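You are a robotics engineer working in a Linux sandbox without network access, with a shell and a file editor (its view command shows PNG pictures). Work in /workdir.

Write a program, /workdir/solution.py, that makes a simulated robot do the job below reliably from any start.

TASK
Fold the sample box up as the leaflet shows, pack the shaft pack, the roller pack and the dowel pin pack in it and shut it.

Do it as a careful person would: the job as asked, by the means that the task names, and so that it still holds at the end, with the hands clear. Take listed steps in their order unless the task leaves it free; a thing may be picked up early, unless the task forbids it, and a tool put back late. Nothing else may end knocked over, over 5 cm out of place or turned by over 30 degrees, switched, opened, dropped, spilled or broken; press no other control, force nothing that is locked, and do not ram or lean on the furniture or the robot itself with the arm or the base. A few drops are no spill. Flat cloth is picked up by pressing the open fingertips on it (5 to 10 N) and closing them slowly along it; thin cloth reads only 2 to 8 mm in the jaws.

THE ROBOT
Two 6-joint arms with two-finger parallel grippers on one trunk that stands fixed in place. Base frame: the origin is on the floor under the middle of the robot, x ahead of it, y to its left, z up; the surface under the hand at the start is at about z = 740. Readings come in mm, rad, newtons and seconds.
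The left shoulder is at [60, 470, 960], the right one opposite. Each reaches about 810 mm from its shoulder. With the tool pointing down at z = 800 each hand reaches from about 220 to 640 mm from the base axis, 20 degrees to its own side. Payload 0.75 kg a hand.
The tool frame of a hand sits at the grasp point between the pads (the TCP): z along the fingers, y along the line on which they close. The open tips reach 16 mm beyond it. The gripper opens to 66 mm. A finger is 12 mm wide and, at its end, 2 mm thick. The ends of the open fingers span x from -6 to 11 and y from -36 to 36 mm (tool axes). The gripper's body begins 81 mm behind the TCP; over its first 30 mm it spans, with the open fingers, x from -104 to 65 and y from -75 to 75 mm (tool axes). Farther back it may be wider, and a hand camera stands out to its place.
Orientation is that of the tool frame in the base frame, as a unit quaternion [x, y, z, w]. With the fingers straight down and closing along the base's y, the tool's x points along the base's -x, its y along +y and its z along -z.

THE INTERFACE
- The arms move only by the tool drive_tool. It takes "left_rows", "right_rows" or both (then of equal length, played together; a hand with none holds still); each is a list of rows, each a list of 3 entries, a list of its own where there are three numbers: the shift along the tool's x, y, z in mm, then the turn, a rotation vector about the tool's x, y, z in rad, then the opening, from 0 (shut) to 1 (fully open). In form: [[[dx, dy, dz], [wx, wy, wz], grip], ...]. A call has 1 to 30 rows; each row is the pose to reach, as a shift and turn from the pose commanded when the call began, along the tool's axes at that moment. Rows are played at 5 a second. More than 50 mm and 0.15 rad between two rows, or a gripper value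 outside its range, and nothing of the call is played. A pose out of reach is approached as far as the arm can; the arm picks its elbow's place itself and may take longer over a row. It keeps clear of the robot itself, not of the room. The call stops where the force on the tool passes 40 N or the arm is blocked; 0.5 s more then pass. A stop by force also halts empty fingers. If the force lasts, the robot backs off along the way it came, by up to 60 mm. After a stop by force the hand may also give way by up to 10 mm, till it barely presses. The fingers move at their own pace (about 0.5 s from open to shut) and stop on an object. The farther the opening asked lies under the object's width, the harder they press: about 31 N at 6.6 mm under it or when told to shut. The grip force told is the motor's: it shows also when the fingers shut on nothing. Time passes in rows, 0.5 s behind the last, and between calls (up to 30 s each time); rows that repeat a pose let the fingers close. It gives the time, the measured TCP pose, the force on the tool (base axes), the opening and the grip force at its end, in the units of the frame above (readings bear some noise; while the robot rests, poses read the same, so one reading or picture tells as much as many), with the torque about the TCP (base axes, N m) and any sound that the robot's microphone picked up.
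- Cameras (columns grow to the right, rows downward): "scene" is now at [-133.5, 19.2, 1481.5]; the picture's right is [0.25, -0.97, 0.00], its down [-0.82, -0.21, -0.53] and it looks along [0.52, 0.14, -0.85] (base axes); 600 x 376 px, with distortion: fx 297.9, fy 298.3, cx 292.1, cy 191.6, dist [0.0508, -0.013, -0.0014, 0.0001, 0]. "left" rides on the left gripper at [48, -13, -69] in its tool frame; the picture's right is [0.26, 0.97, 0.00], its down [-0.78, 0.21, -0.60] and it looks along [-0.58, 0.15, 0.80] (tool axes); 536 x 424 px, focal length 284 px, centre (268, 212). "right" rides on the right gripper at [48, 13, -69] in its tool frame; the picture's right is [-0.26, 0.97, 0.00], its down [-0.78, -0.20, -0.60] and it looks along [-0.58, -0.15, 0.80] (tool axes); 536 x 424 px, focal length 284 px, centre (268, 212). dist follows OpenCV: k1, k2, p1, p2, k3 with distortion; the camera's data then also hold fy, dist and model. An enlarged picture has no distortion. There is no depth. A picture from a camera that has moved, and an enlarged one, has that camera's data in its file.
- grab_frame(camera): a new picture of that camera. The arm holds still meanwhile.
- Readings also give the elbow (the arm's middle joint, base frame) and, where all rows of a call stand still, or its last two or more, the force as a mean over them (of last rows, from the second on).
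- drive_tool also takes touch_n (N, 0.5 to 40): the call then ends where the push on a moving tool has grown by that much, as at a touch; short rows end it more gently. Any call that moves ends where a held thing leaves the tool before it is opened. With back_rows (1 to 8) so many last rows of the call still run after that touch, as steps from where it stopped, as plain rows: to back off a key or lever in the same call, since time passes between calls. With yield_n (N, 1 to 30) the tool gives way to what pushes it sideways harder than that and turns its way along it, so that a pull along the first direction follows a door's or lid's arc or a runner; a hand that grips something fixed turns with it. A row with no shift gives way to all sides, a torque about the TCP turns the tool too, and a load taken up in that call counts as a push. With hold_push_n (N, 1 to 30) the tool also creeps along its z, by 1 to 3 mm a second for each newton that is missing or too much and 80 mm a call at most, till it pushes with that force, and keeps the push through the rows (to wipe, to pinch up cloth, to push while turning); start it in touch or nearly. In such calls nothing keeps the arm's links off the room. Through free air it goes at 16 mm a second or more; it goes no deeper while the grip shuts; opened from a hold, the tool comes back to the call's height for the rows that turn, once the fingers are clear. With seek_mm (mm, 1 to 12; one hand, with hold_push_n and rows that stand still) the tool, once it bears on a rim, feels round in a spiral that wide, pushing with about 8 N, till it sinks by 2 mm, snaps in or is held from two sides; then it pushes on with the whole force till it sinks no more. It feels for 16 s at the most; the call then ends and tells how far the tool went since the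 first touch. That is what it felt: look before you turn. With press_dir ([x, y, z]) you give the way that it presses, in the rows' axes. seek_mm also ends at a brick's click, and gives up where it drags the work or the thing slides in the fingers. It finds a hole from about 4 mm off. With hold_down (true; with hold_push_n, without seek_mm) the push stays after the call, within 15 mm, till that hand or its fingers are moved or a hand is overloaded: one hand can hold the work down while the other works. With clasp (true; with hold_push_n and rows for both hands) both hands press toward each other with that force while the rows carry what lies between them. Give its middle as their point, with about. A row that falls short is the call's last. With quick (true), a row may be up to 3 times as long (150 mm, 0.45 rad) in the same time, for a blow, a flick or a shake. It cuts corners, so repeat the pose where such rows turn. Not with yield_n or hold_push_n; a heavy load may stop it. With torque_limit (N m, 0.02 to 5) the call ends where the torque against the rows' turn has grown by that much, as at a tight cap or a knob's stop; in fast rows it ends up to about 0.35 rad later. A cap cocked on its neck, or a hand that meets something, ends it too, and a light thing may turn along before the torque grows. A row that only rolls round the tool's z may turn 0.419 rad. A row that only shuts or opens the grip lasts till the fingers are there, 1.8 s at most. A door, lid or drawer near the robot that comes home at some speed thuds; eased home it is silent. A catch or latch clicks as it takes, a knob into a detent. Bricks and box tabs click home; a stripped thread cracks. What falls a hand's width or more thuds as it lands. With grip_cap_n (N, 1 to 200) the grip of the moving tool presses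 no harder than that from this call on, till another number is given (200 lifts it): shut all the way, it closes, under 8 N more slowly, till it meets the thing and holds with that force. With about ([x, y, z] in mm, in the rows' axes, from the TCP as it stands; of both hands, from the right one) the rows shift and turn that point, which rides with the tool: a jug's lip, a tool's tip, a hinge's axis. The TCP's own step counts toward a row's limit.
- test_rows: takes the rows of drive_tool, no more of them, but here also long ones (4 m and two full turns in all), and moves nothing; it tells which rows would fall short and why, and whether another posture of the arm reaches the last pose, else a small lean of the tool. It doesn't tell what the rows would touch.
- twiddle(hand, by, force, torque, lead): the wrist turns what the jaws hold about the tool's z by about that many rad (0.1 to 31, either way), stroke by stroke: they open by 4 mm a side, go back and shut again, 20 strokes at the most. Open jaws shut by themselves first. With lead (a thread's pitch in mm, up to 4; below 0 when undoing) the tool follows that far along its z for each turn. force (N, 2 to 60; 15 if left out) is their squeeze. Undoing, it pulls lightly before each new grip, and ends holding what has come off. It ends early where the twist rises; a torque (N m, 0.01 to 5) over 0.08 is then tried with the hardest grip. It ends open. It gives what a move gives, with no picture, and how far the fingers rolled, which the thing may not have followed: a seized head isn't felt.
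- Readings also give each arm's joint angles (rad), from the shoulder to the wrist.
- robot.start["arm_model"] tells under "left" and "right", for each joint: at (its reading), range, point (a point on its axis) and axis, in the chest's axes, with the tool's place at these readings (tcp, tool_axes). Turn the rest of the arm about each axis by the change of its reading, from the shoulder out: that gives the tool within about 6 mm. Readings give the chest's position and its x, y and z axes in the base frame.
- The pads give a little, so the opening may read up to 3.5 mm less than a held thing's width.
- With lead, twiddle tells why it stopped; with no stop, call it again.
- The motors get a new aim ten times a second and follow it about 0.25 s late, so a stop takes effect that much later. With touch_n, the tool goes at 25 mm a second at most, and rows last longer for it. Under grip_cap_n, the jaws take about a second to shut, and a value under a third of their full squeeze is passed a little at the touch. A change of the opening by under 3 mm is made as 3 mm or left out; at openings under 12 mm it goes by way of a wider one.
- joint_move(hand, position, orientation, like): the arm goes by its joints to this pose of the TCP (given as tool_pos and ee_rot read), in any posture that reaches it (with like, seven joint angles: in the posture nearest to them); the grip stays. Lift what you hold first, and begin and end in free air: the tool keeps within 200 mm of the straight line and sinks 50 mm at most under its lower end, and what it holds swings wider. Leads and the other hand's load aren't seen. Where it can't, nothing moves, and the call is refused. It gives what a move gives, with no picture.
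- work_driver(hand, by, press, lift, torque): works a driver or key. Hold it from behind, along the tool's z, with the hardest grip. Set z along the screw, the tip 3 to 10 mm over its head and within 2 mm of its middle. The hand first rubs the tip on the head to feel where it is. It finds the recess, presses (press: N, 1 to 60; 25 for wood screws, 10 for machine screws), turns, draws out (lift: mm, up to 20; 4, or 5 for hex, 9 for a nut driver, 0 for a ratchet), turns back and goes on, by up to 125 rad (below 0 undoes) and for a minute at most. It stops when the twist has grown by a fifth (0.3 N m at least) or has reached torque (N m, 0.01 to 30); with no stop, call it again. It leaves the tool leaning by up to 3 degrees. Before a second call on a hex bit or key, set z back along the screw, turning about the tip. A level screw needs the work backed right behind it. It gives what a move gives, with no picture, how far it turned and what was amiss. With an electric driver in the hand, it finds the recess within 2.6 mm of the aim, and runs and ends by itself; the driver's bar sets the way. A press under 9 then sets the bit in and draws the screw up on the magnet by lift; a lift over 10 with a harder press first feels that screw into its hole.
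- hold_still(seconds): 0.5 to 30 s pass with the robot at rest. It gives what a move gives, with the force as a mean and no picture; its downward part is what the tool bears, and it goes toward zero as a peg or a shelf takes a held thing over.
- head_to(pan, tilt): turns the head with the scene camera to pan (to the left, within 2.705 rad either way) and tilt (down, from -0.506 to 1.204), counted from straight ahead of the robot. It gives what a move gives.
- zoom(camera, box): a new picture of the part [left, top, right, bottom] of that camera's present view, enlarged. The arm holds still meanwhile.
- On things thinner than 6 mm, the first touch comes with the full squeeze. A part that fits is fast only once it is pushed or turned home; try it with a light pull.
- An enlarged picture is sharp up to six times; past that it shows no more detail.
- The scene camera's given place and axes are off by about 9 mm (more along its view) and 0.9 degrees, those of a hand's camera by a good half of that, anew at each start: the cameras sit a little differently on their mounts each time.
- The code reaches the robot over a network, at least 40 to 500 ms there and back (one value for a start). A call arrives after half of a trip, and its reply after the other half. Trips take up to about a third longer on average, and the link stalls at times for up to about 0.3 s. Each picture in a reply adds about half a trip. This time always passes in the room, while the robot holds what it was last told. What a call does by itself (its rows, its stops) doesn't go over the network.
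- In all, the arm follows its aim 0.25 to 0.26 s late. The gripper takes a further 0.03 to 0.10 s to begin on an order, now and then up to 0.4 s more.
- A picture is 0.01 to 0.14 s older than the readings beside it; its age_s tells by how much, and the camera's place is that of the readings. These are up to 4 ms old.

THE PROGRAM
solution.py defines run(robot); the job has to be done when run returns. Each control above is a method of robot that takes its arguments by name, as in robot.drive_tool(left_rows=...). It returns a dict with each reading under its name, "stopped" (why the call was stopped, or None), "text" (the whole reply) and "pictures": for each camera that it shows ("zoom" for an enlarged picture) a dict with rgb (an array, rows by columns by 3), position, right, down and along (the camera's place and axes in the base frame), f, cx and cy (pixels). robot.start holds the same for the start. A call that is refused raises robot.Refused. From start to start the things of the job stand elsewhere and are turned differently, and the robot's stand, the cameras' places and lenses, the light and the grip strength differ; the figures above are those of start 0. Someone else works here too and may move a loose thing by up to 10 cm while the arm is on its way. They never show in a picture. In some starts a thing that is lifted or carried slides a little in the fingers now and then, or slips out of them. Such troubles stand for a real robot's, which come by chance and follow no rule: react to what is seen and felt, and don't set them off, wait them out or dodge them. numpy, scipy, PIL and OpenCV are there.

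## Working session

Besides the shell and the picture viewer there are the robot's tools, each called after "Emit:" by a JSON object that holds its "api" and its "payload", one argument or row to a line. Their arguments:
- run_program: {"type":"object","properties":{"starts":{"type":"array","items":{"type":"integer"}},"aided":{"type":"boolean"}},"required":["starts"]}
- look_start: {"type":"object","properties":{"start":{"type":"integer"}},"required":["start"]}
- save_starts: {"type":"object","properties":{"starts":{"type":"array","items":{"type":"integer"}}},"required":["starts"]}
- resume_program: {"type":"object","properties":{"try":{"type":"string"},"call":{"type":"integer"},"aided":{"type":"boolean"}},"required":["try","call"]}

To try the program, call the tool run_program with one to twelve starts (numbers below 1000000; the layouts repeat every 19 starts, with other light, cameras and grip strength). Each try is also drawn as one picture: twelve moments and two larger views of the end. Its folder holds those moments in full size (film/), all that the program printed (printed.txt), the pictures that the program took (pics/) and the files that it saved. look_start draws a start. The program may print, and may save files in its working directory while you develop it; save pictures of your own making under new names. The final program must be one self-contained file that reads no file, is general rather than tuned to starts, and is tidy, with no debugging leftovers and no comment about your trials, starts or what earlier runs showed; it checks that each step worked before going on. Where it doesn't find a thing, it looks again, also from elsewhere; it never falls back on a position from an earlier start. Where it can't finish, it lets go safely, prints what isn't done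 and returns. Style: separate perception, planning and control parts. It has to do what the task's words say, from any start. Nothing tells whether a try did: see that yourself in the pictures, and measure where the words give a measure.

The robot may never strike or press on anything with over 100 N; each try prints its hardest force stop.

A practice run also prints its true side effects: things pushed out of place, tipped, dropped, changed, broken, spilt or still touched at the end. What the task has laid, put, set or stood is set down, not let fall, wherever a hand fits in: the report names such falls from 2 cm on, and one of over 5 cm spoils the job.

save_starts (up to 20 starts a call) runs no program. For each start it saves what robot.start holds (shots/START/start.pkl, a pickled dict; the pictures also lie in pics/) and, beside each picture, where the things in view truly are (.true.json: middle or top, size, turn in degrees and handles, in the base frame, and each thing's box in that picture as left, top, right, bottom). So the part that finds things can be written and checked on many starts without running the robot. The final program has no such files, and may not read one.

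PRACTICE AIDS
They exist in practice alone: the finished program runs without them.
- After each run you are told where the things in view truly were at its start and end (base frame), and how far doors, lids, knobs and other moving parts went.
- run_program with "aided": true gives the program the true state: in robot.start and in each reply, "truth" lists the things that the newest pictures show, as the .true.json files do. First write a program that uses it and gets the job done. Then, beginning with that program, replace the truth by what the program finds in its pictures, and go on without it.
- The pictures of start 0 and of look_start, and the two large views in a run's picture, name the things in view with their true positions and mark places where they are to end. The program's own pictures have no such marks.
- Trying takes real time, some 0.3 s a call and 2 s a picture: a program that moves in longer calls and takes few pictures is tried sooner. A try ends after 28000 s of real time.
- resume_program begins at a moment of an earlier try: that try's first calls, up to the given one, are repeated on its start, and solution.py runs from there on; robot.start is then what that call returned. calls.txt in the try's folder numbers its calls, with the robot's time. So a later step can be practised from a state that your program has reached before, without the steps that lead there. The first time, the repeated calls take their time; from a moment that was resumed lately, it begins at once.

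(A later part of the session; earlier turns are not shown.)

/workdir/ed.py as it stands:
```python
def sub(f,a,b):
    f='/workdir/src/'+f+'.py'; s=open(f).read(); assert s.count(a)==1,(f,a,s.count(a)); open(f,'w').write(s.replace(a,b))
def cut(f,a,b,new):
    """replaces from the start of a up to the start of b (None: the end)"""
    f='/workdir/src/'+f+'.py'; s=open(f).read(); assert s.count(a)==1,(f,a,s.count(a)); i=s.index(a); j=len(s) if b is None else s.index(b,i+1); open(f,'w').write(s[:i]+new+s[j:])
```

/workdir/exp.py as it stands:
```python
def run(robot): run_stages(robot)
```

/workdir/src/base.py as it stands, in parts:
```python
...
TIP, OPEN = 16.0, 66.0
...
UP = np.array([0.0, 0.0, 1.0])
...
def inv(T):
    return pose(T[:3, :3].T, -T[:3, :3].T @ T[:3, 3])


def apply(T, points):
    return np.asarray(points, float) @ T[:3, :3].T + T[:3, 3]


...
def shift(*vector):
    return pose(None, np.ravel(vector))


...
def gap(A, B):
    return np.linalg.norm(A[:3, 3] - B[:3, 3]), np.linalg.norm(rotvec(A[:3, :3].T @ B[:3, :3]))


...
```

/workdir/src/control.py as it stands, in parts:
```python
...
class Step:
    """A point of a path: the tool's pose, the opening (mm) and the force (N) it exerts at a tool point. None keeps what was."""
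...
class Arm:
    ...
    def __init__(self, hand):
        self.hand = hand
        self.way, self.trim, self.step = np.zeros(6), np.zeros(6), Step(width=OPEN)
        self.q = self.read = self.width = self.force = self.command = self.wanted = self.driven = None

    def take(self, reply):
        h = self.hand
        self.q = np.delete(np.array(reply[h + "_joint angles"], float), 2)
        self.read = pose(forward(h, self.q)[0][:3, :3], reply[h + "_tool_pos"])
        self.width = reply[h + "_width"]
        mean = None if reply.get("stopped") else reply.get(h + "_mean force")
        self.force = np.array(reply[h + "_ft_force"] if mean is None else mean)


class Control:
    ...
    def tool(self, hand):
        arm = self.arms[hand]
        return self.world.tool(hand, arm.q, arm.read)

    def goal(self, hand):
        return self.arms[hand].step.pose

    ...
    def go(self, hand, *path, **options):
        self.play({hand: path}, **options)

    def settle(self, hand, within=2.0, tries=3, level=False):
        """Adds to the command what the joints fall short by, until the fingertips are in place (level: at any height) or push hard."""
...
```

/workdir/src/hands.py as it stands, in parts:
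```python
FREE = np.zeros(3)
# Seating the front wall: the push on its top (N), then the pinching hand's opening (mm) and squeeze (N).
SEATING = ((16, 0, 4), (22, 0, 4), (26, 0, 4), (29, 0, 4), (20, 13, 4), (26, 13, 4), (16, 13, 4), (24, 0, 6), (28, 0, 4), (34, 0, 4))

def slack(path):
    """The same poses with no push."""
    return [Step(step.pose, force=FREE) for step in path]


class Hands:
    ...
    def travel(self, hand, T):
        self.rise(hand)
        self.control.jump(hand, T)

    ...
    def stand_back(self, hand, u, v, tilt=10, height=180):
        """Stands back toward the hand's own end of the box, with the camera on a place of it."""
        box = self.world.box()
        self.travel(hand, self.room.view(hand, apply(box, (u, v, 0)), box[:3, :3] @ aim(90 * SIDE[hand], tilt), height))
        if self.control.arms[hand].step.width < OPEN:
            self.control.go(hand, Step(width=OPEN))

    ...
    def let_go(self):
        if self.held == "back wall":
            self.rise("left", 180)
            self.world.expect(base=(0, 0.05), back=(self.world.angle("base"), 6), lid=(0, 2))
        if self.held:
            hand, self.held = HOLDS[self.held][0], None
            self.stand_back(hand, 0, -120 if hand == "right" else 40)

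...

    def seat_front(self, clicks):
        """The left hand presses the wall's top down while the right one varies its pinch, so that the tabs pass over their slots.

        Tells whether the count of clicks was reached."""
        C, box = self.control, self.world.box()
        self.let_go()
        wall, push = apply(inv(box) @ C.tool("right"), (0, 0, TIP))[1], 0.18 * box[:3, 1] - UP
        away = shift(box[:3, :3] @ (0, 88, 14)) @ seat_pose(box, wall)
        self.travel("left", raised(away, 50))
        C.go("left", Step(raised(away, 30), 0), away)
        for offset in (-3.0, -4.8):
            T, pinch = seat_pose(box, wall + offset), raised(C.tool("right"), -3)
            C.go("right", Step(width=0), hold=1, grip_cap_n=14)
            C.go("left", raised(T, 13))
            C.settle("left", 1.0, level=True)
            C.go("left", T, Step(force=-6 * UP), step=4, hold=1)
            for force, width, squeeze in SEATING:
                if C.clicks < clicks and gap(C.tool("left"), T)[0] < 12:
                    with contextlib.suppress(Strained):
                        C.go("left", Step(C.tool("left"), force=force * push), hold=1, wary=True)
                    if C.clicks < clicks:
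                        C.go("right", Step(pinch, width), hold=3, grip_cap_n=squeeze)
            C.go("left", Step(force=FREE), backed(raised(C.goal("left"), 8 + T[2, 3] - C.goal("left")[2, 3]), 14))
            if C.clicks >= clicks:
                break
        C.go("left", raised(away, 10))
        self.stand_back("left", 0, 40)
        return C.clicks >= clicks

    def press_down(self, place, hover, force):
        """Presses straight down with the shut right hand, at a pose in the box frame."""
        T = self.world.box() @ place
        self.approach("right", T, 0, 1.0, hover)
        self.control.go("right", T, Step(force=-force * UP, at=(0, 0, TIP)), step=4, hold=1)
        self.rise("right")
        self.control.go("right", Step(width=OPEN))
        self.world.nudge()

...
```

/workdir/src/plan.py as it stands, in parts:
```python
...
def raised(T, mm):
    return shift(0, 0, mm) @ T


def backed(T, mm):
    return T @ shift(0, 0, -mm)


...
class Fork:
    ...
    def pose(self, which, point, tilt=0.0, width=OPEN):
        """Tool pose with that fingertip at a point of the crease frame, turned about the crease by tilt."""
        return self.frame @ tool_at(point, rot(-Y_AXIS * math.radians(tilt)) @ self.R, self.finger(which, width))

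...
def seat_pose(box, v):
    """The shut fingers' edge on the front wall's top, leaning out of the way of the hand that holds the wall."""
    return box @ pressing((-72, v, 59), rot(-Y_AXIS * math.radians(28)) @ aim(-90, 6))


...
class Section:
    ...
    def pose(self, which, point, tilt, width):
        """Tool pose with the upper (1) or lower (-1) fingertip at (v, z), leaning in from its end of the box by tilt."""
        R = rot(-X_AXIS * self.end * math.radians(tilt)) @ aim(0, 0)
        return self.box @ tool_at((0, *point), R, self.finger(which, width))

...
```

```bash
cd /workdir && cat > /tmp/e.py <<'E'
from ed import *
sub('control','''        self.width = reply[h + "_width"]
''','''        self.width, self.squeeze = reply[h + "_width"], reply[h + "_grasp_force"]
''')
sub('control','self.q = self.read = self.width = self.force =','self.q = self.read = self.width = self.squeeze = self.force =')
s=open('src/hands.py').read()
a=s.index('    def seat_front'); b=s.index('    def press_down')
new='''    def seat_front(self, clicks):
        """The left hand presses the wall's top down while the right one pinches so lightly that the tabs stand over their slots.

        Tells whether the count of clicks was reached."""
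        C, box = self.control, self.world.box()
        self.let_go()
        for offset in (-4.6, -3.0, -5.6):
            if C.clicks < clicks:
                T = seat_pose(box, apply(inv(box) @ C.tool("right"), (0, 0, TIP))[1] + offset)
                away = shift(box[:3, :3] @ (0, 92, 14)) @ T
                C.go("right", Step(width=0), hold=1, grip_cap_n=14)
                self.travel("left", raised(away, 50))
                C.go("left", Step(raised(away, 30), 0), away, raised(T, 13))
                C.settle("left", 1.0, level=True)
                C.go("left", T, Step(force=-6 * UP), step=4, hold=1)
                self.work_tabs_in(T, 0.18 * box[:3, 1] - UP, clicks)
                C.go("left", Step(force=FREE), backed(raised(C.goal("left"), 10 + T[2, 3] - C.goal("left")[2, 3]), 14), raised(away, 12))
        self.stand_back("left", 0, 40)
        return C.clicks >= clicks

    def work_tabs_in(self, T, push, clicks):
        """Varies push and pinch till the tabs click, or the left hand slips from its pose. A hard pinch isn't pushed against."""
        C, pinch = self.control, raised(self.control.tool("right"), -3)
        for force, width in SEATING:
            if C.clicks < clicks and gap(C.tool("left"), T)[0] < 12 and (force < 25 or C.arms["right"].squeeze < 10):
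                with contextlib.suppress(Strained):
                    C.go("left", Step(C.tool("left"), force=force * push), hold=1, wary=True)
                if C.clicks < clicks:
                    C.go("right", Step(pinch, width), hold=3, grip_cap_n=4)

'''
s=s[:a]+new+s[b:]
a=s.index('# Seating the front wall'); b=s.index('\n\n\ndef slack')
s=s[:a]+'''# Seating the front wall: the push on its top (N), then the opening of the hand that pinches it (mm).
SEATING = ((16, 0), (22, 0), (26, 0), (29, 0), (19, 13), (9, 0), (20, 0), (24, 0), (28, 0), (33, 0), (18, 13), (9, 0), (23, 0), (27, 0), (33, 0))'''+s[b:]
open('src/hands.py','w').write(s)
E
PYTHONPATH=. python3 /tmp/e.py; ./mk exp.py && ./dr 5 2>&1 | cut -c1-200 | tail -8; ./lg 63 56 'checkpoint park' 9 | cut -c1-170;  ./seg 63 56 104 111 | cut -c1-150
```

```text
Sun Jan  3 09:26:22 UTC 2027
  stand [392, -44, 5] ['back ears'] 5 1s
  ! drag:1720 go left+right {'body-earFR': 1}
  stand [392, 13, 8] ['front'] 9 0s
  ! press:1685 go right {'body-front': 6, 'body-top': 4, 'body-inner': 6}
  ! stand_back:1649 go right {'body-front': 6, 'body-top': 4, 'body-inner': 6}
  stand [405, -79, 1] ['wingL', 'flap', 'packs', 'lid'] 16 1s
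  ! tuck_flap:1948 jump right {'fing-flap': 10, 'fing-lid': 10}
  sim s 1170
== checkpoint park_packs call 103 t=152.6
 stand [274.8 221.7 9.4] ['sideR'] 16
> drag [ 274.8 221.7 740. -170.6 0. ] #103 t=153
 #112 t=169 bring scene NOFIT [275.5 223. 10.8] err=[-39.5 -78. 0.8] 
 #114 t=169 find_box scene s=0.94 n=161 z=0 [316. 304.9 10.1] err=[1. 3.9 0.1] 
 #115 t=169 bring scene s=0.94 n=157 z=0 [316. 305. 10.1] err=[1. 4. 0.1] 
 #116 t=169 bring right s=0.68 n=100 z=1 [316.2 304.8 10.1] err=[1.2 3.8 0.1] 
> drag [ 274.8 221.7 740. -170.6 0. ] #116 t=169
 #126 t=188 bring scene s=0.94 n=169 z=2 [288.3 232. 6.7] err=[1.3 5. 0.7] 
 .105 1714 l tip=[24.9 59.3 18.7] d=[-0.1 -0.7 0.7] f=[-1.5 1. 3.2] w=65.9 F=4 g=0.1
 .106 1714 l tip=[23.4 60. 2.2] d=[-1.6 -0. -0.8] f=[-1.9 1.4 1.6] w=65.9 F=4 g=0.1
 .107 1720 l tip=[11.8 51.9 1.9] d=[-4.9 2.8 -1.1] f=[0.9 -1.6 -1.5] w=65.9 F=7 g=0.0
 .108 1722 l tip=[15.9 48.3 2.4] d=[-0.7 -0.7 -0.6] f=[1.6 -1.8 -3.2] w=65.9 F=7 g=0.1
 .109 1724 l tip=[15.9 49.3 102.5] d=[-0.1 1.1 -2.5] f=[-0.7 0.6 3.7] w=65.9 F=5 g=0.2
 .111 1651 r tip=[-26. -244.4 104.9] d=[0.3 -0.4 0.3] f=[-0.8 -1. 1.2] w=65.9 F=8 g=0.1
```

```bash
cd /workdir && ls && wc -l src/*.py && cat mk exp.py src/main.py
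```

```text
__pycache__
bak
blank_rect.png
cal14.pkl
cal7.pkl
devdraw.py
devutil.py
dr
dry.py
ed.py
exp.py
exp_data.py
exp_head.py
exp_lift.py
exp_lift2.py
exp_old18.py
exp_seat.py
exp_shut.py
exp_sides.py
exp_stop.py
geo.py
lg
lifts.py
liftstat.py
m.png
mk
mont.py
mv_
pics
runs
seat.py
seg
shots
sm
solution.py
src
start0
t1.py
t10.py
t11.py
t12.py
t13.py
t14.py
t15.py
t16.py
t17.py
t18.py
t19.py
t2.py
t20.py
t21.py
t22.py
t23.py
t24.py
t25.py
t3.py
t4.py
t5.py
t6.py
t7.py
t8.py
t9.py
   159 src/base.py
   216 src/control.py
   147 src/dev.py
   109 src/eyes.py
   351 src/hands.py
   317 src/job.py
    14 src/main.py
   108 src/model.py
   297 src/plan.py
   242 src/room.py
   152 src/survey.py
   330 src/vision.py
  2442 total
#!/usr/bin/env python3
"""mk exp.py [run-number stage]: builds solution.py (with a checkpoint embedded for resume_program)"""
import sys,glob,base64,zlib,pickle,subprocess,os
os.chdir('/workdir')
blob=None
if len(sys.argv)>2:
    f=glob.glob(f'runs/{int(sys.argv[2]):03d}_*/ck_{sys.argv[3]}.pkl'); f=[x for x in f if len(sys.argv)<5 or f'start{sys.argv[4]}/' in x][0]
    raw=open(f,'rb').read(); blob=base64.b64encode(zlib.compress(raw)).decode(); print('resume',os.path.dirname(f),'call',pickle.loads(raw)['n'])
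parts=['base','model','vision','survey','eyes','control','plan','room','hands','job','dev']
src=''.join(open(f'src/{p}.py').read() for p in parts if os.path.exists(f'src/{p}.py'))+f'RESUME={blob!r}\n'+open(sys.argv[1]).read()
open('solution.py','w').write(src); compile(src,'solution.py','exec'); subprocess.run('date')
def run(robot): run_stages(robot)


def run(robot):
    job = Job(robot)
    to_do = job.steps()
    try:
        for name, step in list(to_do.items()):
            job.attempt(step)
            del to_do[name]
        print("The box is folded, packed and shut.")
    except Stopped as trouble:
        print(f"Stopped, since {trouble}. Not done: {', '.join(to_do)}.")
        with contextlib.suppress(Stopped):
            job.hands.withdraw()
```

```bash
cd /workdir && ./mk exp.py && cat src/base.py src/model.py src/control.py
```

```text
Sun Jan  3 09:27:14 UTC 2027
import contextlib
import itertools
import math
import re
import numpy as np
import cv2
from scipy.optimize import minimize
from scipy.spatial.transform import Rotation

TABLE = 740.0
TIP, OPEN = 16.0, 66.0
HANDS = ("left", "right")
UP = np.array([0.0, 0.0, 1.0])


def unit(v):
    v = np.asarray(v, float)
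    return v / np.linalg.norm(v)


def pose(rotation=None, position=(0, 0, 0)):
    T = np.eye(4)
    if rotation is not None:
        T[:3, :3] = rotation
    T[:3, 3] = position
    return T


def inv(T):
    return pose(T[:3, :3].T, -T[:3, :3].T @ T[:3, 3])


def apply(T, points):
    return np.asarray(points, float) @ T[:3, :3].T + T[:3, 3]


def rot(vector):
    return cv2.Rodrigues(np.asarray(vector, float))[0]


def rotvec(R):
    return Rotation.from_matrix(R).as_rotvec()


def turn(axis, degrees, about=(0, 0, 0)):
    R = rot(unit(axis) * math.radians(degrees))
    about = np.asarray(about, float)
    return pose(R, about - R @ about)


def shift(*vector):
    return pose(None, np.ravel(vector))


def blend(A, B, t):
    R = A[:3, :3] @ rot(t * rotvec(A[:3, :3].T @ B[:3, :3]))
    return pose(R, (1 - t) * A[:3, 3] + t * B[:3, 3])


def gap(A, B):
    return np.linalg.norm(A[:3, 3] - B[:3, 3]), np.linalg.norm(rotvec(A[:3, :3].T @ B[:3, :3]))


def heading(degrees):
    return np.array([math.cos(math.radians(degrees)), math.sin(math.radians(degrees)), 0.0])


def on_table(x, y, yaw):
    return pose(rot(UP * math.radians(yaw)), (x, y, TABLE))


def bearing(vector):
    return math.degrees(math.atan2(vector[1], vector[0]))


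def yaw_of(T):
    return bearing(T[:, 0])


def aim(azimuth, tilt, roll=0.0):
    """Tool axes: fingers lean by tilt from straight down toward azimuth; roll 0 has the camera underneath."""
    d = heading(azimuth)
    s, c = math.sin(math.radians(tilt)), math.cos(math.radians(tilt))
    z, x = d * s - UP * c, -d * c - UP * s
    return np.column_stack([x, np.cross(z, x), z]) @ rot([0, 0, math.radians(roll)])


def tool_at(point, R, tool_point=(0, 0, TIP)):
    return pose(R, np.asarray(point, float) - R @ np.asarray(tool_point, float))


SHOULDER = {"left": np.array([60.0, 470.0, 960.0]), "right": np.array([60.0, -470.0, 960.0])}
UPPER, FORE, WRIST, CRANK = 305.94, 300.0, 199.8, math.atan2(60, 300)
LIMITS = np.array([[-3.054, 3.054], [-1.815, 1.2217], [0.035, 3.106], [-3.054, 3.054], [-1.832, 2.199], [-3.054, 3.054]])
SIDE = {"left": -1.0, "right": 1.0}
X_AXIS, Y_AXIS = np.array([1.0, 0.0, 0.0]), np.array([0.0, 1.0, 0.0])


def joints_for(hand, T):
    """Elbow-up joint angles for a tool pose, or None where the wrist is out of reach."""
    w = T[:3, 3] - WRIST * T[:3, 2] - SHOULDER[hand]
    r, d = math.hypot(w[0], w[1]), np.linalg.norm(w)
    if not 80 < d < UPPER + FORE - 0.5:
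        return None
    waist = math.atan2(w[1], w[0])
    upper = math.atan2(r, w[2]) - math.acos((UPPER ** 2 + d * d - FORE ** 2) / (2 * UPPER * d))
    fore = math.atan2(r, w[2]) + math.acos((FORE ** 2 + d * d - UPPER ** 2) / (2 * FORE * d))
    M = (rot(UP * waist) @ rot(Y_AXIS * fore)).T @ T[:3, :3]
    pitch = math.acos(np.clip(M[2, 2], -1, 1))
    roll, twist = math.atan2(M[1, 2], M[0, 2]), math.atan2(M[2, 1], -M[2, 0])
    if abs(roll) > math.pi / 2 + 0.6:
        roll, pitch, twist = roll - math.copysign(math.pi, roll), -pitch, twist - math.copysign(math.pi, twist)
    s = SIDE[hand]
    return np.array([s * waist, upper - CRANK, fore - upper + CRANK, s * roll, pitch, s * twist])


def forward(hand, q):
    """The tool's pose, and a point and an axis for each joint."""
    s = SIDE[hand]
    R, p, points, axes = np.eye(3), SHOULDER[hand], [], []
    links = ((0, 0, 0), (59.5, 0, 300.0), (0, 0, FORE), (0, 0, 0), (0, 0, 0), (0, 0, WRIST))
    for angle, axis, link in zip(q, (UP * s, Y_AXIS, Y_AXIS, UP * s, Y_AXIS, UP * s), links):
        points.append(p)
        axes.append(R @ axis)
        R = R @ rot(axis * angle)
        p = p + R @ link
    return pose(R, p), np.array(points), np.array(axes)


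def levers(hand, q, tool_point):
    """Joint torques (N m) per newton along x, y and z at a point of the tool."""
    T, points, axes = forward(hand, q)
    return np.cross(axes, apply(T, tool_point) - points) / 1000


def stretch_of(hand, T):
    """Distance of the wrist from the shoulder."""
    return np.linalg.norm(T[:3, 3] - WRIST * T[:3, 2] - SHOULDER[hand])


def can_lift(hand, T):
    """Whether the shoulder is strong enough to raise the arm with a pack in the hand."""
    q = joints_for(hand, T)
    out = np.linalg.norm((T[:3, 3] - SHOULDER[hand])[:2])
    return q is not None and 616 * math.sin(q[1] + CRANK) + 353 * math.sin(q[1] + q[2]) + 0.45 * out < 1085


def finger_corners(side, opening):
    rings = ((16, -5, 7, 0, 2), (-39, -23, 25, 4, 27), (-56, -30, 31, 6, 30), (-81, -24, 24, 6, 30))
    return np.array([(x, side * (opening / 2 + y), z) for z, x0, x1, y0, y1 in rings for x in (x0, x1) for y in (y0, y1)], float)


def cuboid(x0, x1, y0, y1, z0, z1):
    return np.array([(x, y, z) for x in (x0, x1) for y in (y0, y1) for z in (z0, z1)], float)


HAND_BODY = [cuboid(-22, 22, -80, 80, -111, -81), cuboid(-30, 30, -28, 28, -215, -111), cuboid(-108, -25, -24, 24, -152, -92),
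             cuboid(30, 66, -28, 28, -95, -55)]
TRUNK_PLATE = cuboid(-60, 142, -600, 600, 890, 915)


CARD = 3.0
HALF_U, HALF_V, WALL = 96.5, 81.5, 53.0


class Panel:
    """A flat piece of the blank: outline (u, v) with a flag for each cut edge, and its crease."""

    def __init__(self, parent, crease, axis, outline, cut, mirror=(1, 1)):
        m = np.array(mirror, float)
        self.parent, self.outline, self.cut = parent, np.array(outline, float) * m, cut
        self.crease = np.append(np.array(crease, float) * m, CARD / 2)
        self.axis = np.append(np.array(axis, float) * m[::-1], 0.0)
        edges = np.roll(self.outline, -1, 0) - self.outline
        normals = np.column_stack([edges[:, 1], -edges[:, 0]]) / np.linalg.norm(edges, axis=1)[:, None]
        self.normals = normals * np.sign(normals[0] @ (self.outline[0] - self.outline.mean(0)))
        self.offsets = (self.normals * self.outline).sum(1)
        self.corners = np.array([(u, v, z) for z in (0, CARD) for u, v in self.outline])


def strip(u0, u1, v0, v1):
    return [(-u0, v0), (u0, v0), (u1, v1), (-u1, v1)]


def make_panels():
    """The box frame has u toward the right side and v toward the lid. Tray and back wall turn about their common crease."""
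    panels = {
        "base": Panel(None, (0, 81.5), (-1, 0), strip(96.5, 96.5, -81.5, 81.5), "...."),
        "front": Panel("base", (0, -81.5), (-1, 0), strip(98, 98, -81.5, -134.5), ".c.c"),
        "top": Panel("front", (0, -134.5), (-1, 0), strip(93.5, 93.5, -134.5, -141.5), ".c.c"),
        "inner": Panel("top", (0, -141.5), (-1, 0), [(-93.4, -141.5), (93.4, -141.5), (91, -192), (71, -192), (35, -192),
                                                    (-35, -192), (-71, -192), (-91, -192)], ".cc.c.cc"),
        "back": Panel(None, (0, 81.5), (1, 0), strip(96.5, 96.5, 81.5, 134.5), ".c.c"),
        "lid": Panel("back", (0, 134.5), (1, 0), strip(92.3, 92.3, 134.5, 287.5), "...."),
        "flap": Panel("lid", (0, 287.5), (1, 0), strip(87, 75.5, 287.5, 332.5), ".ccc"),
    }
    ear = [(99.7, 78.5), (147.6, 78.5), (147.6, 119), (138, 138.2), (99.7, 138.2)]
    wing = [(92.3, 141.7), (100.7, 143), (109, 148.2), (119.2, 158.6), (137, 190.5), (137, 263.6), (92.3, 280.8)]
    for tag, s in (("R", 1), ("L", -1)):
        panels["side" + tag] = Panel("base", (96.5, 0), (0, -1), [(96.5, -78.5), (149.5, -78.5), (149.5, 78.5), (96.5, 78.5)], ".c..", (s, 1))
        panels["earB" + tag] = Panel("side" + tag, (0, 78.5), (1, 0), ear, ".cccc", (s, 1))
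        panels["earF" + tag] = Panel("side" + tag, (0, 78.5), (1, 0), ear, ".cccc", (s, -1))
        panels["wing" + tag] = Panel("lid", (92.3, 0), (0, -1), wing, "cccccc.", (s, 1))
        panels["tab" + tag] = Panel("inner", (0, -192), (-1, 0), [(35.6, -192), (70.6, -192), (69, -195), (37.2, -195)], "..c.", (s, 1))
    return panels


PANELS = make_panels()
CREASES = [name for name in PANELS if not name.startswith("tab")]
EARS = [name for name in PANELS if name.startswith("ear")]
LOCKED = dict(front=89.6, top=79, inner=101, sideL=88.8, sideR=88.8, earFL=89.6, earFR=89.6)
# Shapes in which the front and the lid may come to rest; the last ones are locked and shut.
FRONTS = [dict(front=f, top=t, inner=i) for f, t, i in ((0, 0, 8), (22, 2, 14), (45, 5, 15), (9, 9, 85), (20, 32, 85), (36, 32, 85), (52, 30, 82), (90, 79, 101))]
LIDS = [dict(back=b, lid=l) for b, l in ((0, 0), (23, 0), (45, 0), (45, 22), (50, 44), (70, 44), (88, 50), (88, 65), (88, 78), (88, 92))]
SLOTS = [((s * 34.8, v), (s * 71.5, v), (0, n)) for s in (1, -1) for v, n in ((-72.5, -1), (-77.0, 1))] + \
        [((s * u, -73.7), (s * u, -75.8), (s * n, 0)) for s in (1, -1) for u, n in ((34.8, 1), (71.5, -1))]


def fold(angles):
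    """Pose of every panel in the box frame for the given crease angles (degrees, 0 is flat)."""
    frames = {}
    for name, p in PANELS.items():
        T = np.eye(4) if p.parent is None else frames[p.parent]
        frames[name] = T @ turn(p.axis, angles[name], p.crease) if angles.get(name) else T
    return frames


def rim_samples(spacing=5.0):
    """Points along all edges: panel names, whether the edge is a cut one, places (u, v), directions along the edge and outward normals."""
    names, cuts, rows = [], [], []
    lines = [("base", True, np.array(a), np.array(b), np.array(n, float)) for a, b, n in SLOTS]
    for name, p in PANELS.items():
        lines += [(name, c == "c", *edge) for c, *edge in zip(p.cut, p.outline, np.roll(p.outline, -1, 0), p.normals)]
    for name, cut, a, b, normal in lines:
        count = max(1, round(np.linalg.norm(b - a) / spacing))
        names += [name] * count
        cuts += [cut] * count
        rows += [[a + t * (b - a), unit(b - a), normal] for t in (np.arange(count) + 0.5) / count]
    rows = np.pad(np.array(rows), ((0, 0), (0, 0), (0, 1)))
    return np.array(names), np.array(cuts), rows[:, 0], rows[:, 1], rows[:, 2]


RIM_PANEL, RIM_CUT, RIM_POINT, RIM_ALONG, RIM_OUT = rim_samples()
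RIM_INDEX = np.array([list(PANELS).index(n) for n in RIM_PANEL])


def hidden_by_card(eye, points, owners, frames):
    hidden = np.zeros(len(points), bool)
    for name, p in PANELS.items():
        back = inv(frames[name])
        e, q = apply(back, eye), apply(back, points)
        for level in (0.2, CARD - 0.2):
            t = (level - e[2]) / np.where(np.abs(q[:, 2] - e[2]) < 1e-6, 1e-6, q[:, 2] - e[2])
            hit = e[:2] + t[:, None] * (q[:, :2] - e[:2])
            inside = (hit @ p.normals.T < p.offsets + 0.3).all(1)
            hidden |= inside & (t > 0) & (t < 0.998) & (owners != name)
    return hidden


def card_distance(points, angles):
    """Distance of the nearest of these points (box frame) from the card."""
    least = np.inf
    for name, frame in fold(angles).items():
        p, q = PANELS[name], apply(inv(frame), points)
        beside, above = (q[:, :2] @ p.normals.T - p.offsets).max(1), np.abs(q[:, 2] - CARD / 2) - CARD / 2
        least = min(least, np.hypot(np.maximum(beside, 0), np.maximum(above, 0)).min())
    return least


class Stopped(Exception):
    """A step can't go on: a move ended early, or a check failed."""


class Strained(Stopped):
    """A move ended because the hand presses as hard as the robot lets it."""


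STIFFNESS = np.array([43.0, 265.0, 227.0, 120.0, 120.0, 10.4])
STICKY = np.array([False, True, True, False, False, False])


class Step:
    """A point of a path: the tool's pose, the opening (mm) and the force (N) it exerts at a tool point. None keeps what was."""

    def __init__(self, pose=None, width=None, force=None, at=None):
        self.pose, self.width, self.force, self.at = pose, width, force, at

    def after(self, before):
        return Step(*(b if a is None else a for a, b in zip(vars(self).values(), vars(before).values())))

    def toward(self, other, t):
        force, at = ((1 - t) * np.asarray(a, float) + t * np.asarray(b, float) for a, b in ((self.force, other.force), (self.at, other.at)))
        return Step(blend(self.pose, other.pose, t), other.width, force, at)


def joints_near(hand, T, near):
    """Of the two wrist postures for a pose, the one nearer to the given joint angles."""
    q = joints_for(hand, T)
    if q is None:
        return None
    other = q * [1, 1, 1, 1, -1, 1] - np.array([0, 0, 0, 1, 0, 1]) * np.copysign(math.pi, q)
    return min((q, other), key=lambda c: np.abs(c - near)[3:].sum())


def lag(q, way):
    """How far the joints rest from their command, by friction and weight, after moving this way (-1 to 1 each)."""
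    upper, fore = UPPER * math.sin(q[1] + CRANK), FORE * math.sin(q[1] + q[2])
    hand = WRIST * (math.sin(q[1] + q[2]) * math.cos(q[4]) + math.cos(q[1] + q[2]) * math.sin(q[4]) * math.cos(q[3]))
    rising = np.array([-0.07, 0.38, -0.15, -0.30, -0.22, -0.22])
    falling = np.array([0.13, 2.05 + 0.004 * (upper + fore - 500), 0.75 + 0.0035 * (fore + hand - 300), 0.05, 0.25, 0.25])
    return np.radians(rising * (1 + way) + falling * (1 - way)) / 2


class Arm:
    """What is known of one arm: its readings and its last command."""

    def __init__(self, hand):
        self.hand = hand
        self.way, self.trim, self.step = np.zeros(6), np.zeros(6), Step(width=OPEN)
        self.q = self.read = self.width = self.squeeze = self.force = self.command = self.wanted = self.driven = None

    def take(self, reply):
        h = self.hand
        self.q = np.delete(np.array(reply[h + "_joint angles"], float), 2)
        self.read = pose(forward(h, self.q)[0][:3, :3], reply[h + "_tool_pos"])
        self.width, self.squeeze = reply[h + "_width"], reply[h + "_grasp_force"]
        mean = None if reply.get("stopped") else reply.get(h + "_mean force")
        self.force = np.array(reply[h + "_ft_force"] if mean is None else mean)


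class Control:
    """Moves the hands along true poses, making up for joint offsets, friction and the joints' give."""

    def __init__(self, robot, world):
        self.robot, self.world, self.carrying, self.clicks = robot, world, False, 0
        self.arms = {h: Arm(h) for h in HANDS}
        self.take(robot.start)
        self.restart()

    def take(self, reply):
        self.reply = reply
        self.clicks += str(reply.get("heard")).count("click")
        for arm in self.arms.values():
            arm.take(reply)

    def call(self, control, **arguments):
        try:
            self.take(control(**arguments))
        except self.robot.Refused as refusal:
            raise Stopped(str(refusal)) from None

    def restart(self):
        """After a stop the robot sets both arms' commands anew, near the measured poses. The motors' torque tells how near."""
        for hand, arm in self.arms.items():
            strain = levers(hand, arm.q, (0, 0, 0)) @ arm.force / STIFFNESS + lag(arm.q, -0.35)
            arm.command, arm.wanted, arm.driven, arm.trim = forward(hand, arm.q - strain * STICKY)[0], arm.q.copy(), arm.q.copy(), np.zeros(6)
            arm.step = Step(self.tool(hand), arm.step.width, -max(arm.force[2] - 8, 0) * UP, (0, 0, TIP))

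    def after_stop(self, moved):
        """A stop also relaxes a hand that stood still; if it was holding the card down, it presses again."""
        holding = {h: [arm.step] for h, arm in self.arms.items() if h not in moved and arm.step.force[2] < -10}
        self.restart()
        if holding:
            self.play(holding, step=6, hold=1, wary=True)

    def touch(self, hand, y=0.0):
        """Corrects what is believed of an arm whose fingertip (at this y of the tool) stands on the flat card."""
        arm, offsets = self.arms[hand], {h: inv(self.tool(h)) @ self.goal(h) for h in HANDS}
        self.world.touch(hand, arm.q, arm.read, y)
        for h, offset in offsets.items():
            self.arms[h].step = Step(self.tool(h) @ offset).after(self.arms[h].step)

    def tool(self, hand):
        arm = self.arms[hand]
        return self.world.tool(hand, arm.q, arm.read)

    def goal(self, hand):
        return self.arms[hand].step.pose

    def miss(self, hand):
        """How far the fingertips are from where they should be."""
        return apply(self.tool(hand), (0, 0, TIP)) - apply(self.goal(hand), (0, 0, TIP))

    def readings_for(self, hand, T, near=None):
        q = joints_for(hand, T) if near is None else joints_near(hand, T, near)
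        if q is None:
            raise Stopped(f"the {hand} hand can't reach {np.round(T[:3, 3])}")
        return q - self.world.joint_error(hand, q)

    def jump(self, hand, T):
        """Goes to a pose by the joints, through free air."""
        arm = self.arms[hand]
        q = self.readings_for(hand, T)
        way = np.clip((q - arm.q) / 0.01, -1, 1)
        C = forward(hand, q - lag(q, way))[0]
        self.call(self.robot.joint_move, hand=hand, position=C[:3, 3].tolist(), like=np.insert(q, 2, 0).tolist(),
                  orientation=Rotation.from_matrix(C[:3, :3]).as_quat().tolist())
        trouble = self.reply["stopped"]
        if trouble:
            self.restart()
            raise Stopped(trouble)
        arm.command, arm.wanted, arm.driven, arm.way, arm.trim = C, q, q, way, np.zeros(6)
        arm.step = Step(T, force=np.zeros(3)).after(arm.step)

    def go(self, hand, *path, **options):
        self.play({hand: path}, **options)

    def settle(self, hand, within=2.0, tries=3, level=False):
        """Adds to the command what the joints fall short by, until the fingertips are in place (level: at any height) or push hard."""
        arm = self.arms[hand]
        for _ in range(tries):
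            miss = self.miss(hand) * (1, 1, not level)
            spare = 34 - np.linalg.norm(arm.force)
            if np.linalg.norm(miss) < within or spare < 3:
                break
            error = self.readings_for(hand, shift(-miss) @ self.tool(hand) if level else self.goal(hand), arm.q) - arm.q
            reversing = STICKY & (error * arm.way < 0)
            clear = np.abs(error) > np.radians(np.where(reversing, 0.25, 0.05))
            arm.trim = arm.trim + error * (clear & ~reversing) * min(0.4 * spare / np.linalg.norm(miss), 1)
            arm.way = np.where(clear, np.sign(error), arm.way)
            self.go(hand, Step(), hold=1, trimmed=True)

    def play(self, paths, step=30.0, spin=0.11, hold=0, trimmed=False, wary=False, **options):
        """Plays paths (poses or Steps) for one hand or both; step and spin are the most that a row moves.

        The joints' friction shows as force, so after a first force stop the rest is tried once more, slowly."""
        rows = self.rows(paths, step, spin, hold, trimmed)
        for first in range(0, len(next(iter(rows.values()))), 30):
            chunk = {h: r[first:first + 30] for h, r in rows.items()}
            arguments = {}
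            for h, part in chunk.items():
                moves = [(inv(self.arms[h].command) @ row["command"], row["step"].width / OPEN) for row in part]
                arguments[h + "_rows"] = [[D[:3, 3].tolist(), rotvec(D[:3, :3]).tolist(), float(g)] for D, g in moves]
            self.call(self.robot.drive_tool, **arguments, **options)
            trouble = self.reply["stopped"] or next((v for k, v in self.reply.items() if "out of reach" in k), "")
            row, short = re.search(r"row (\d+)", trouble), re.search(r"short by ([\d.]+) mm", trouble)
            played = int(row.group(1)) if row else 30
            for h, part in chunk.items():
                vars(self.arms[h]).update(part[:played or 1][-1])
            if self.reply["stopped"]:
                self.after_stop(paths)
            if trouble:
                strained = "passed its limit" in trouble and not wary
                harmless = ("left the tool" in trouble and not self.carrying) or (short and float(short.group(1)) < 8)
                if row is None or not (strained or harmless):
                    raise (Strained if "passed its limit" in trouble else Stopped)(trouble)
                rest = {h: [row["step"] for row in r[first + played - strained:]] for h, r in rows.items()}
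                if rest[h]:
                    return self.play(rest, min(step, 6.0) if strained else step, spin, wary=wary or strained, **options)
                for h, r in rows.items():
                    self.arms[h].step = r[-1]["step"]
                return

    def rows(self, paths, step, spin, hold, trimmed):
        now = {h: self.arms[h].step for h in paths}
        dense = {h: [] for h in paths}
        for i in range(max(len(p) for p in paths.values())):
            entries = {h: p[min(i, len(p) - 1)] for h, p in paths.items()}
            then = {h: (e if isinstance(e, Step) else Step(e)).after(now[h]) for h, e in entries.items()}
            sizes = [(*gap(now[h].pose, then[h].pose), np.linalg.norm(np.subtract(now[h].force, then[h].force))) for h in paths]
            count = max(1, math.ceil(np.max(np.array(sizes) / (step, spin, 5.0)) - 1e-6))
            for h in paths:
                dense[h] += [now[h].toward(then[h], k / count) for k in range(1, count + 1)]
            now = then
        rows = {h: [] for h in paths}
        for h in paths:
            arm = self.arms[h]
            q, last, way = arm.wanted, arm.driven, arm.way
            for k, s in enumerate(dense[h] + dense[h][-1:] * hold):
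                q = self.readings_for(h, s.pose, q)
                trim = arm.trim * (1.0 if trimmed else max(0.0, 1 - (k + 1) / min(3, len(dense[h]))))
                driven = q + levers(h, q, s.at) @ s.force / STIFFNESS
                way = np.clip(way + (driven - last) / math.radians(0.08), -1, 1)
                command = forward(h, np.clip(driven + trim - lag(q, way), LIMITS[:, 0] + 0.01, LIMITS[:, 1] - 0.01))[0]
                rows[h].append(dict(command=command, step=s, wanted=q, driven=driven, way=way, trim=trim))
                last = driven
        for h in paths:
            commands = [self.arms[h].command] + [row["command"] for row in rows[h]]
            if (np.array([gap(a, b) for a, b in zip(commands, commands[1:])]) > (48.0, 0.147)).any():
                if spin < 0.02:
                    raise Stopped(f"the {h} wrist would have to swing round")
                return self.rows(paths, step * 0.75, spin * 0.75, hold, trimmed)
        return rows
```

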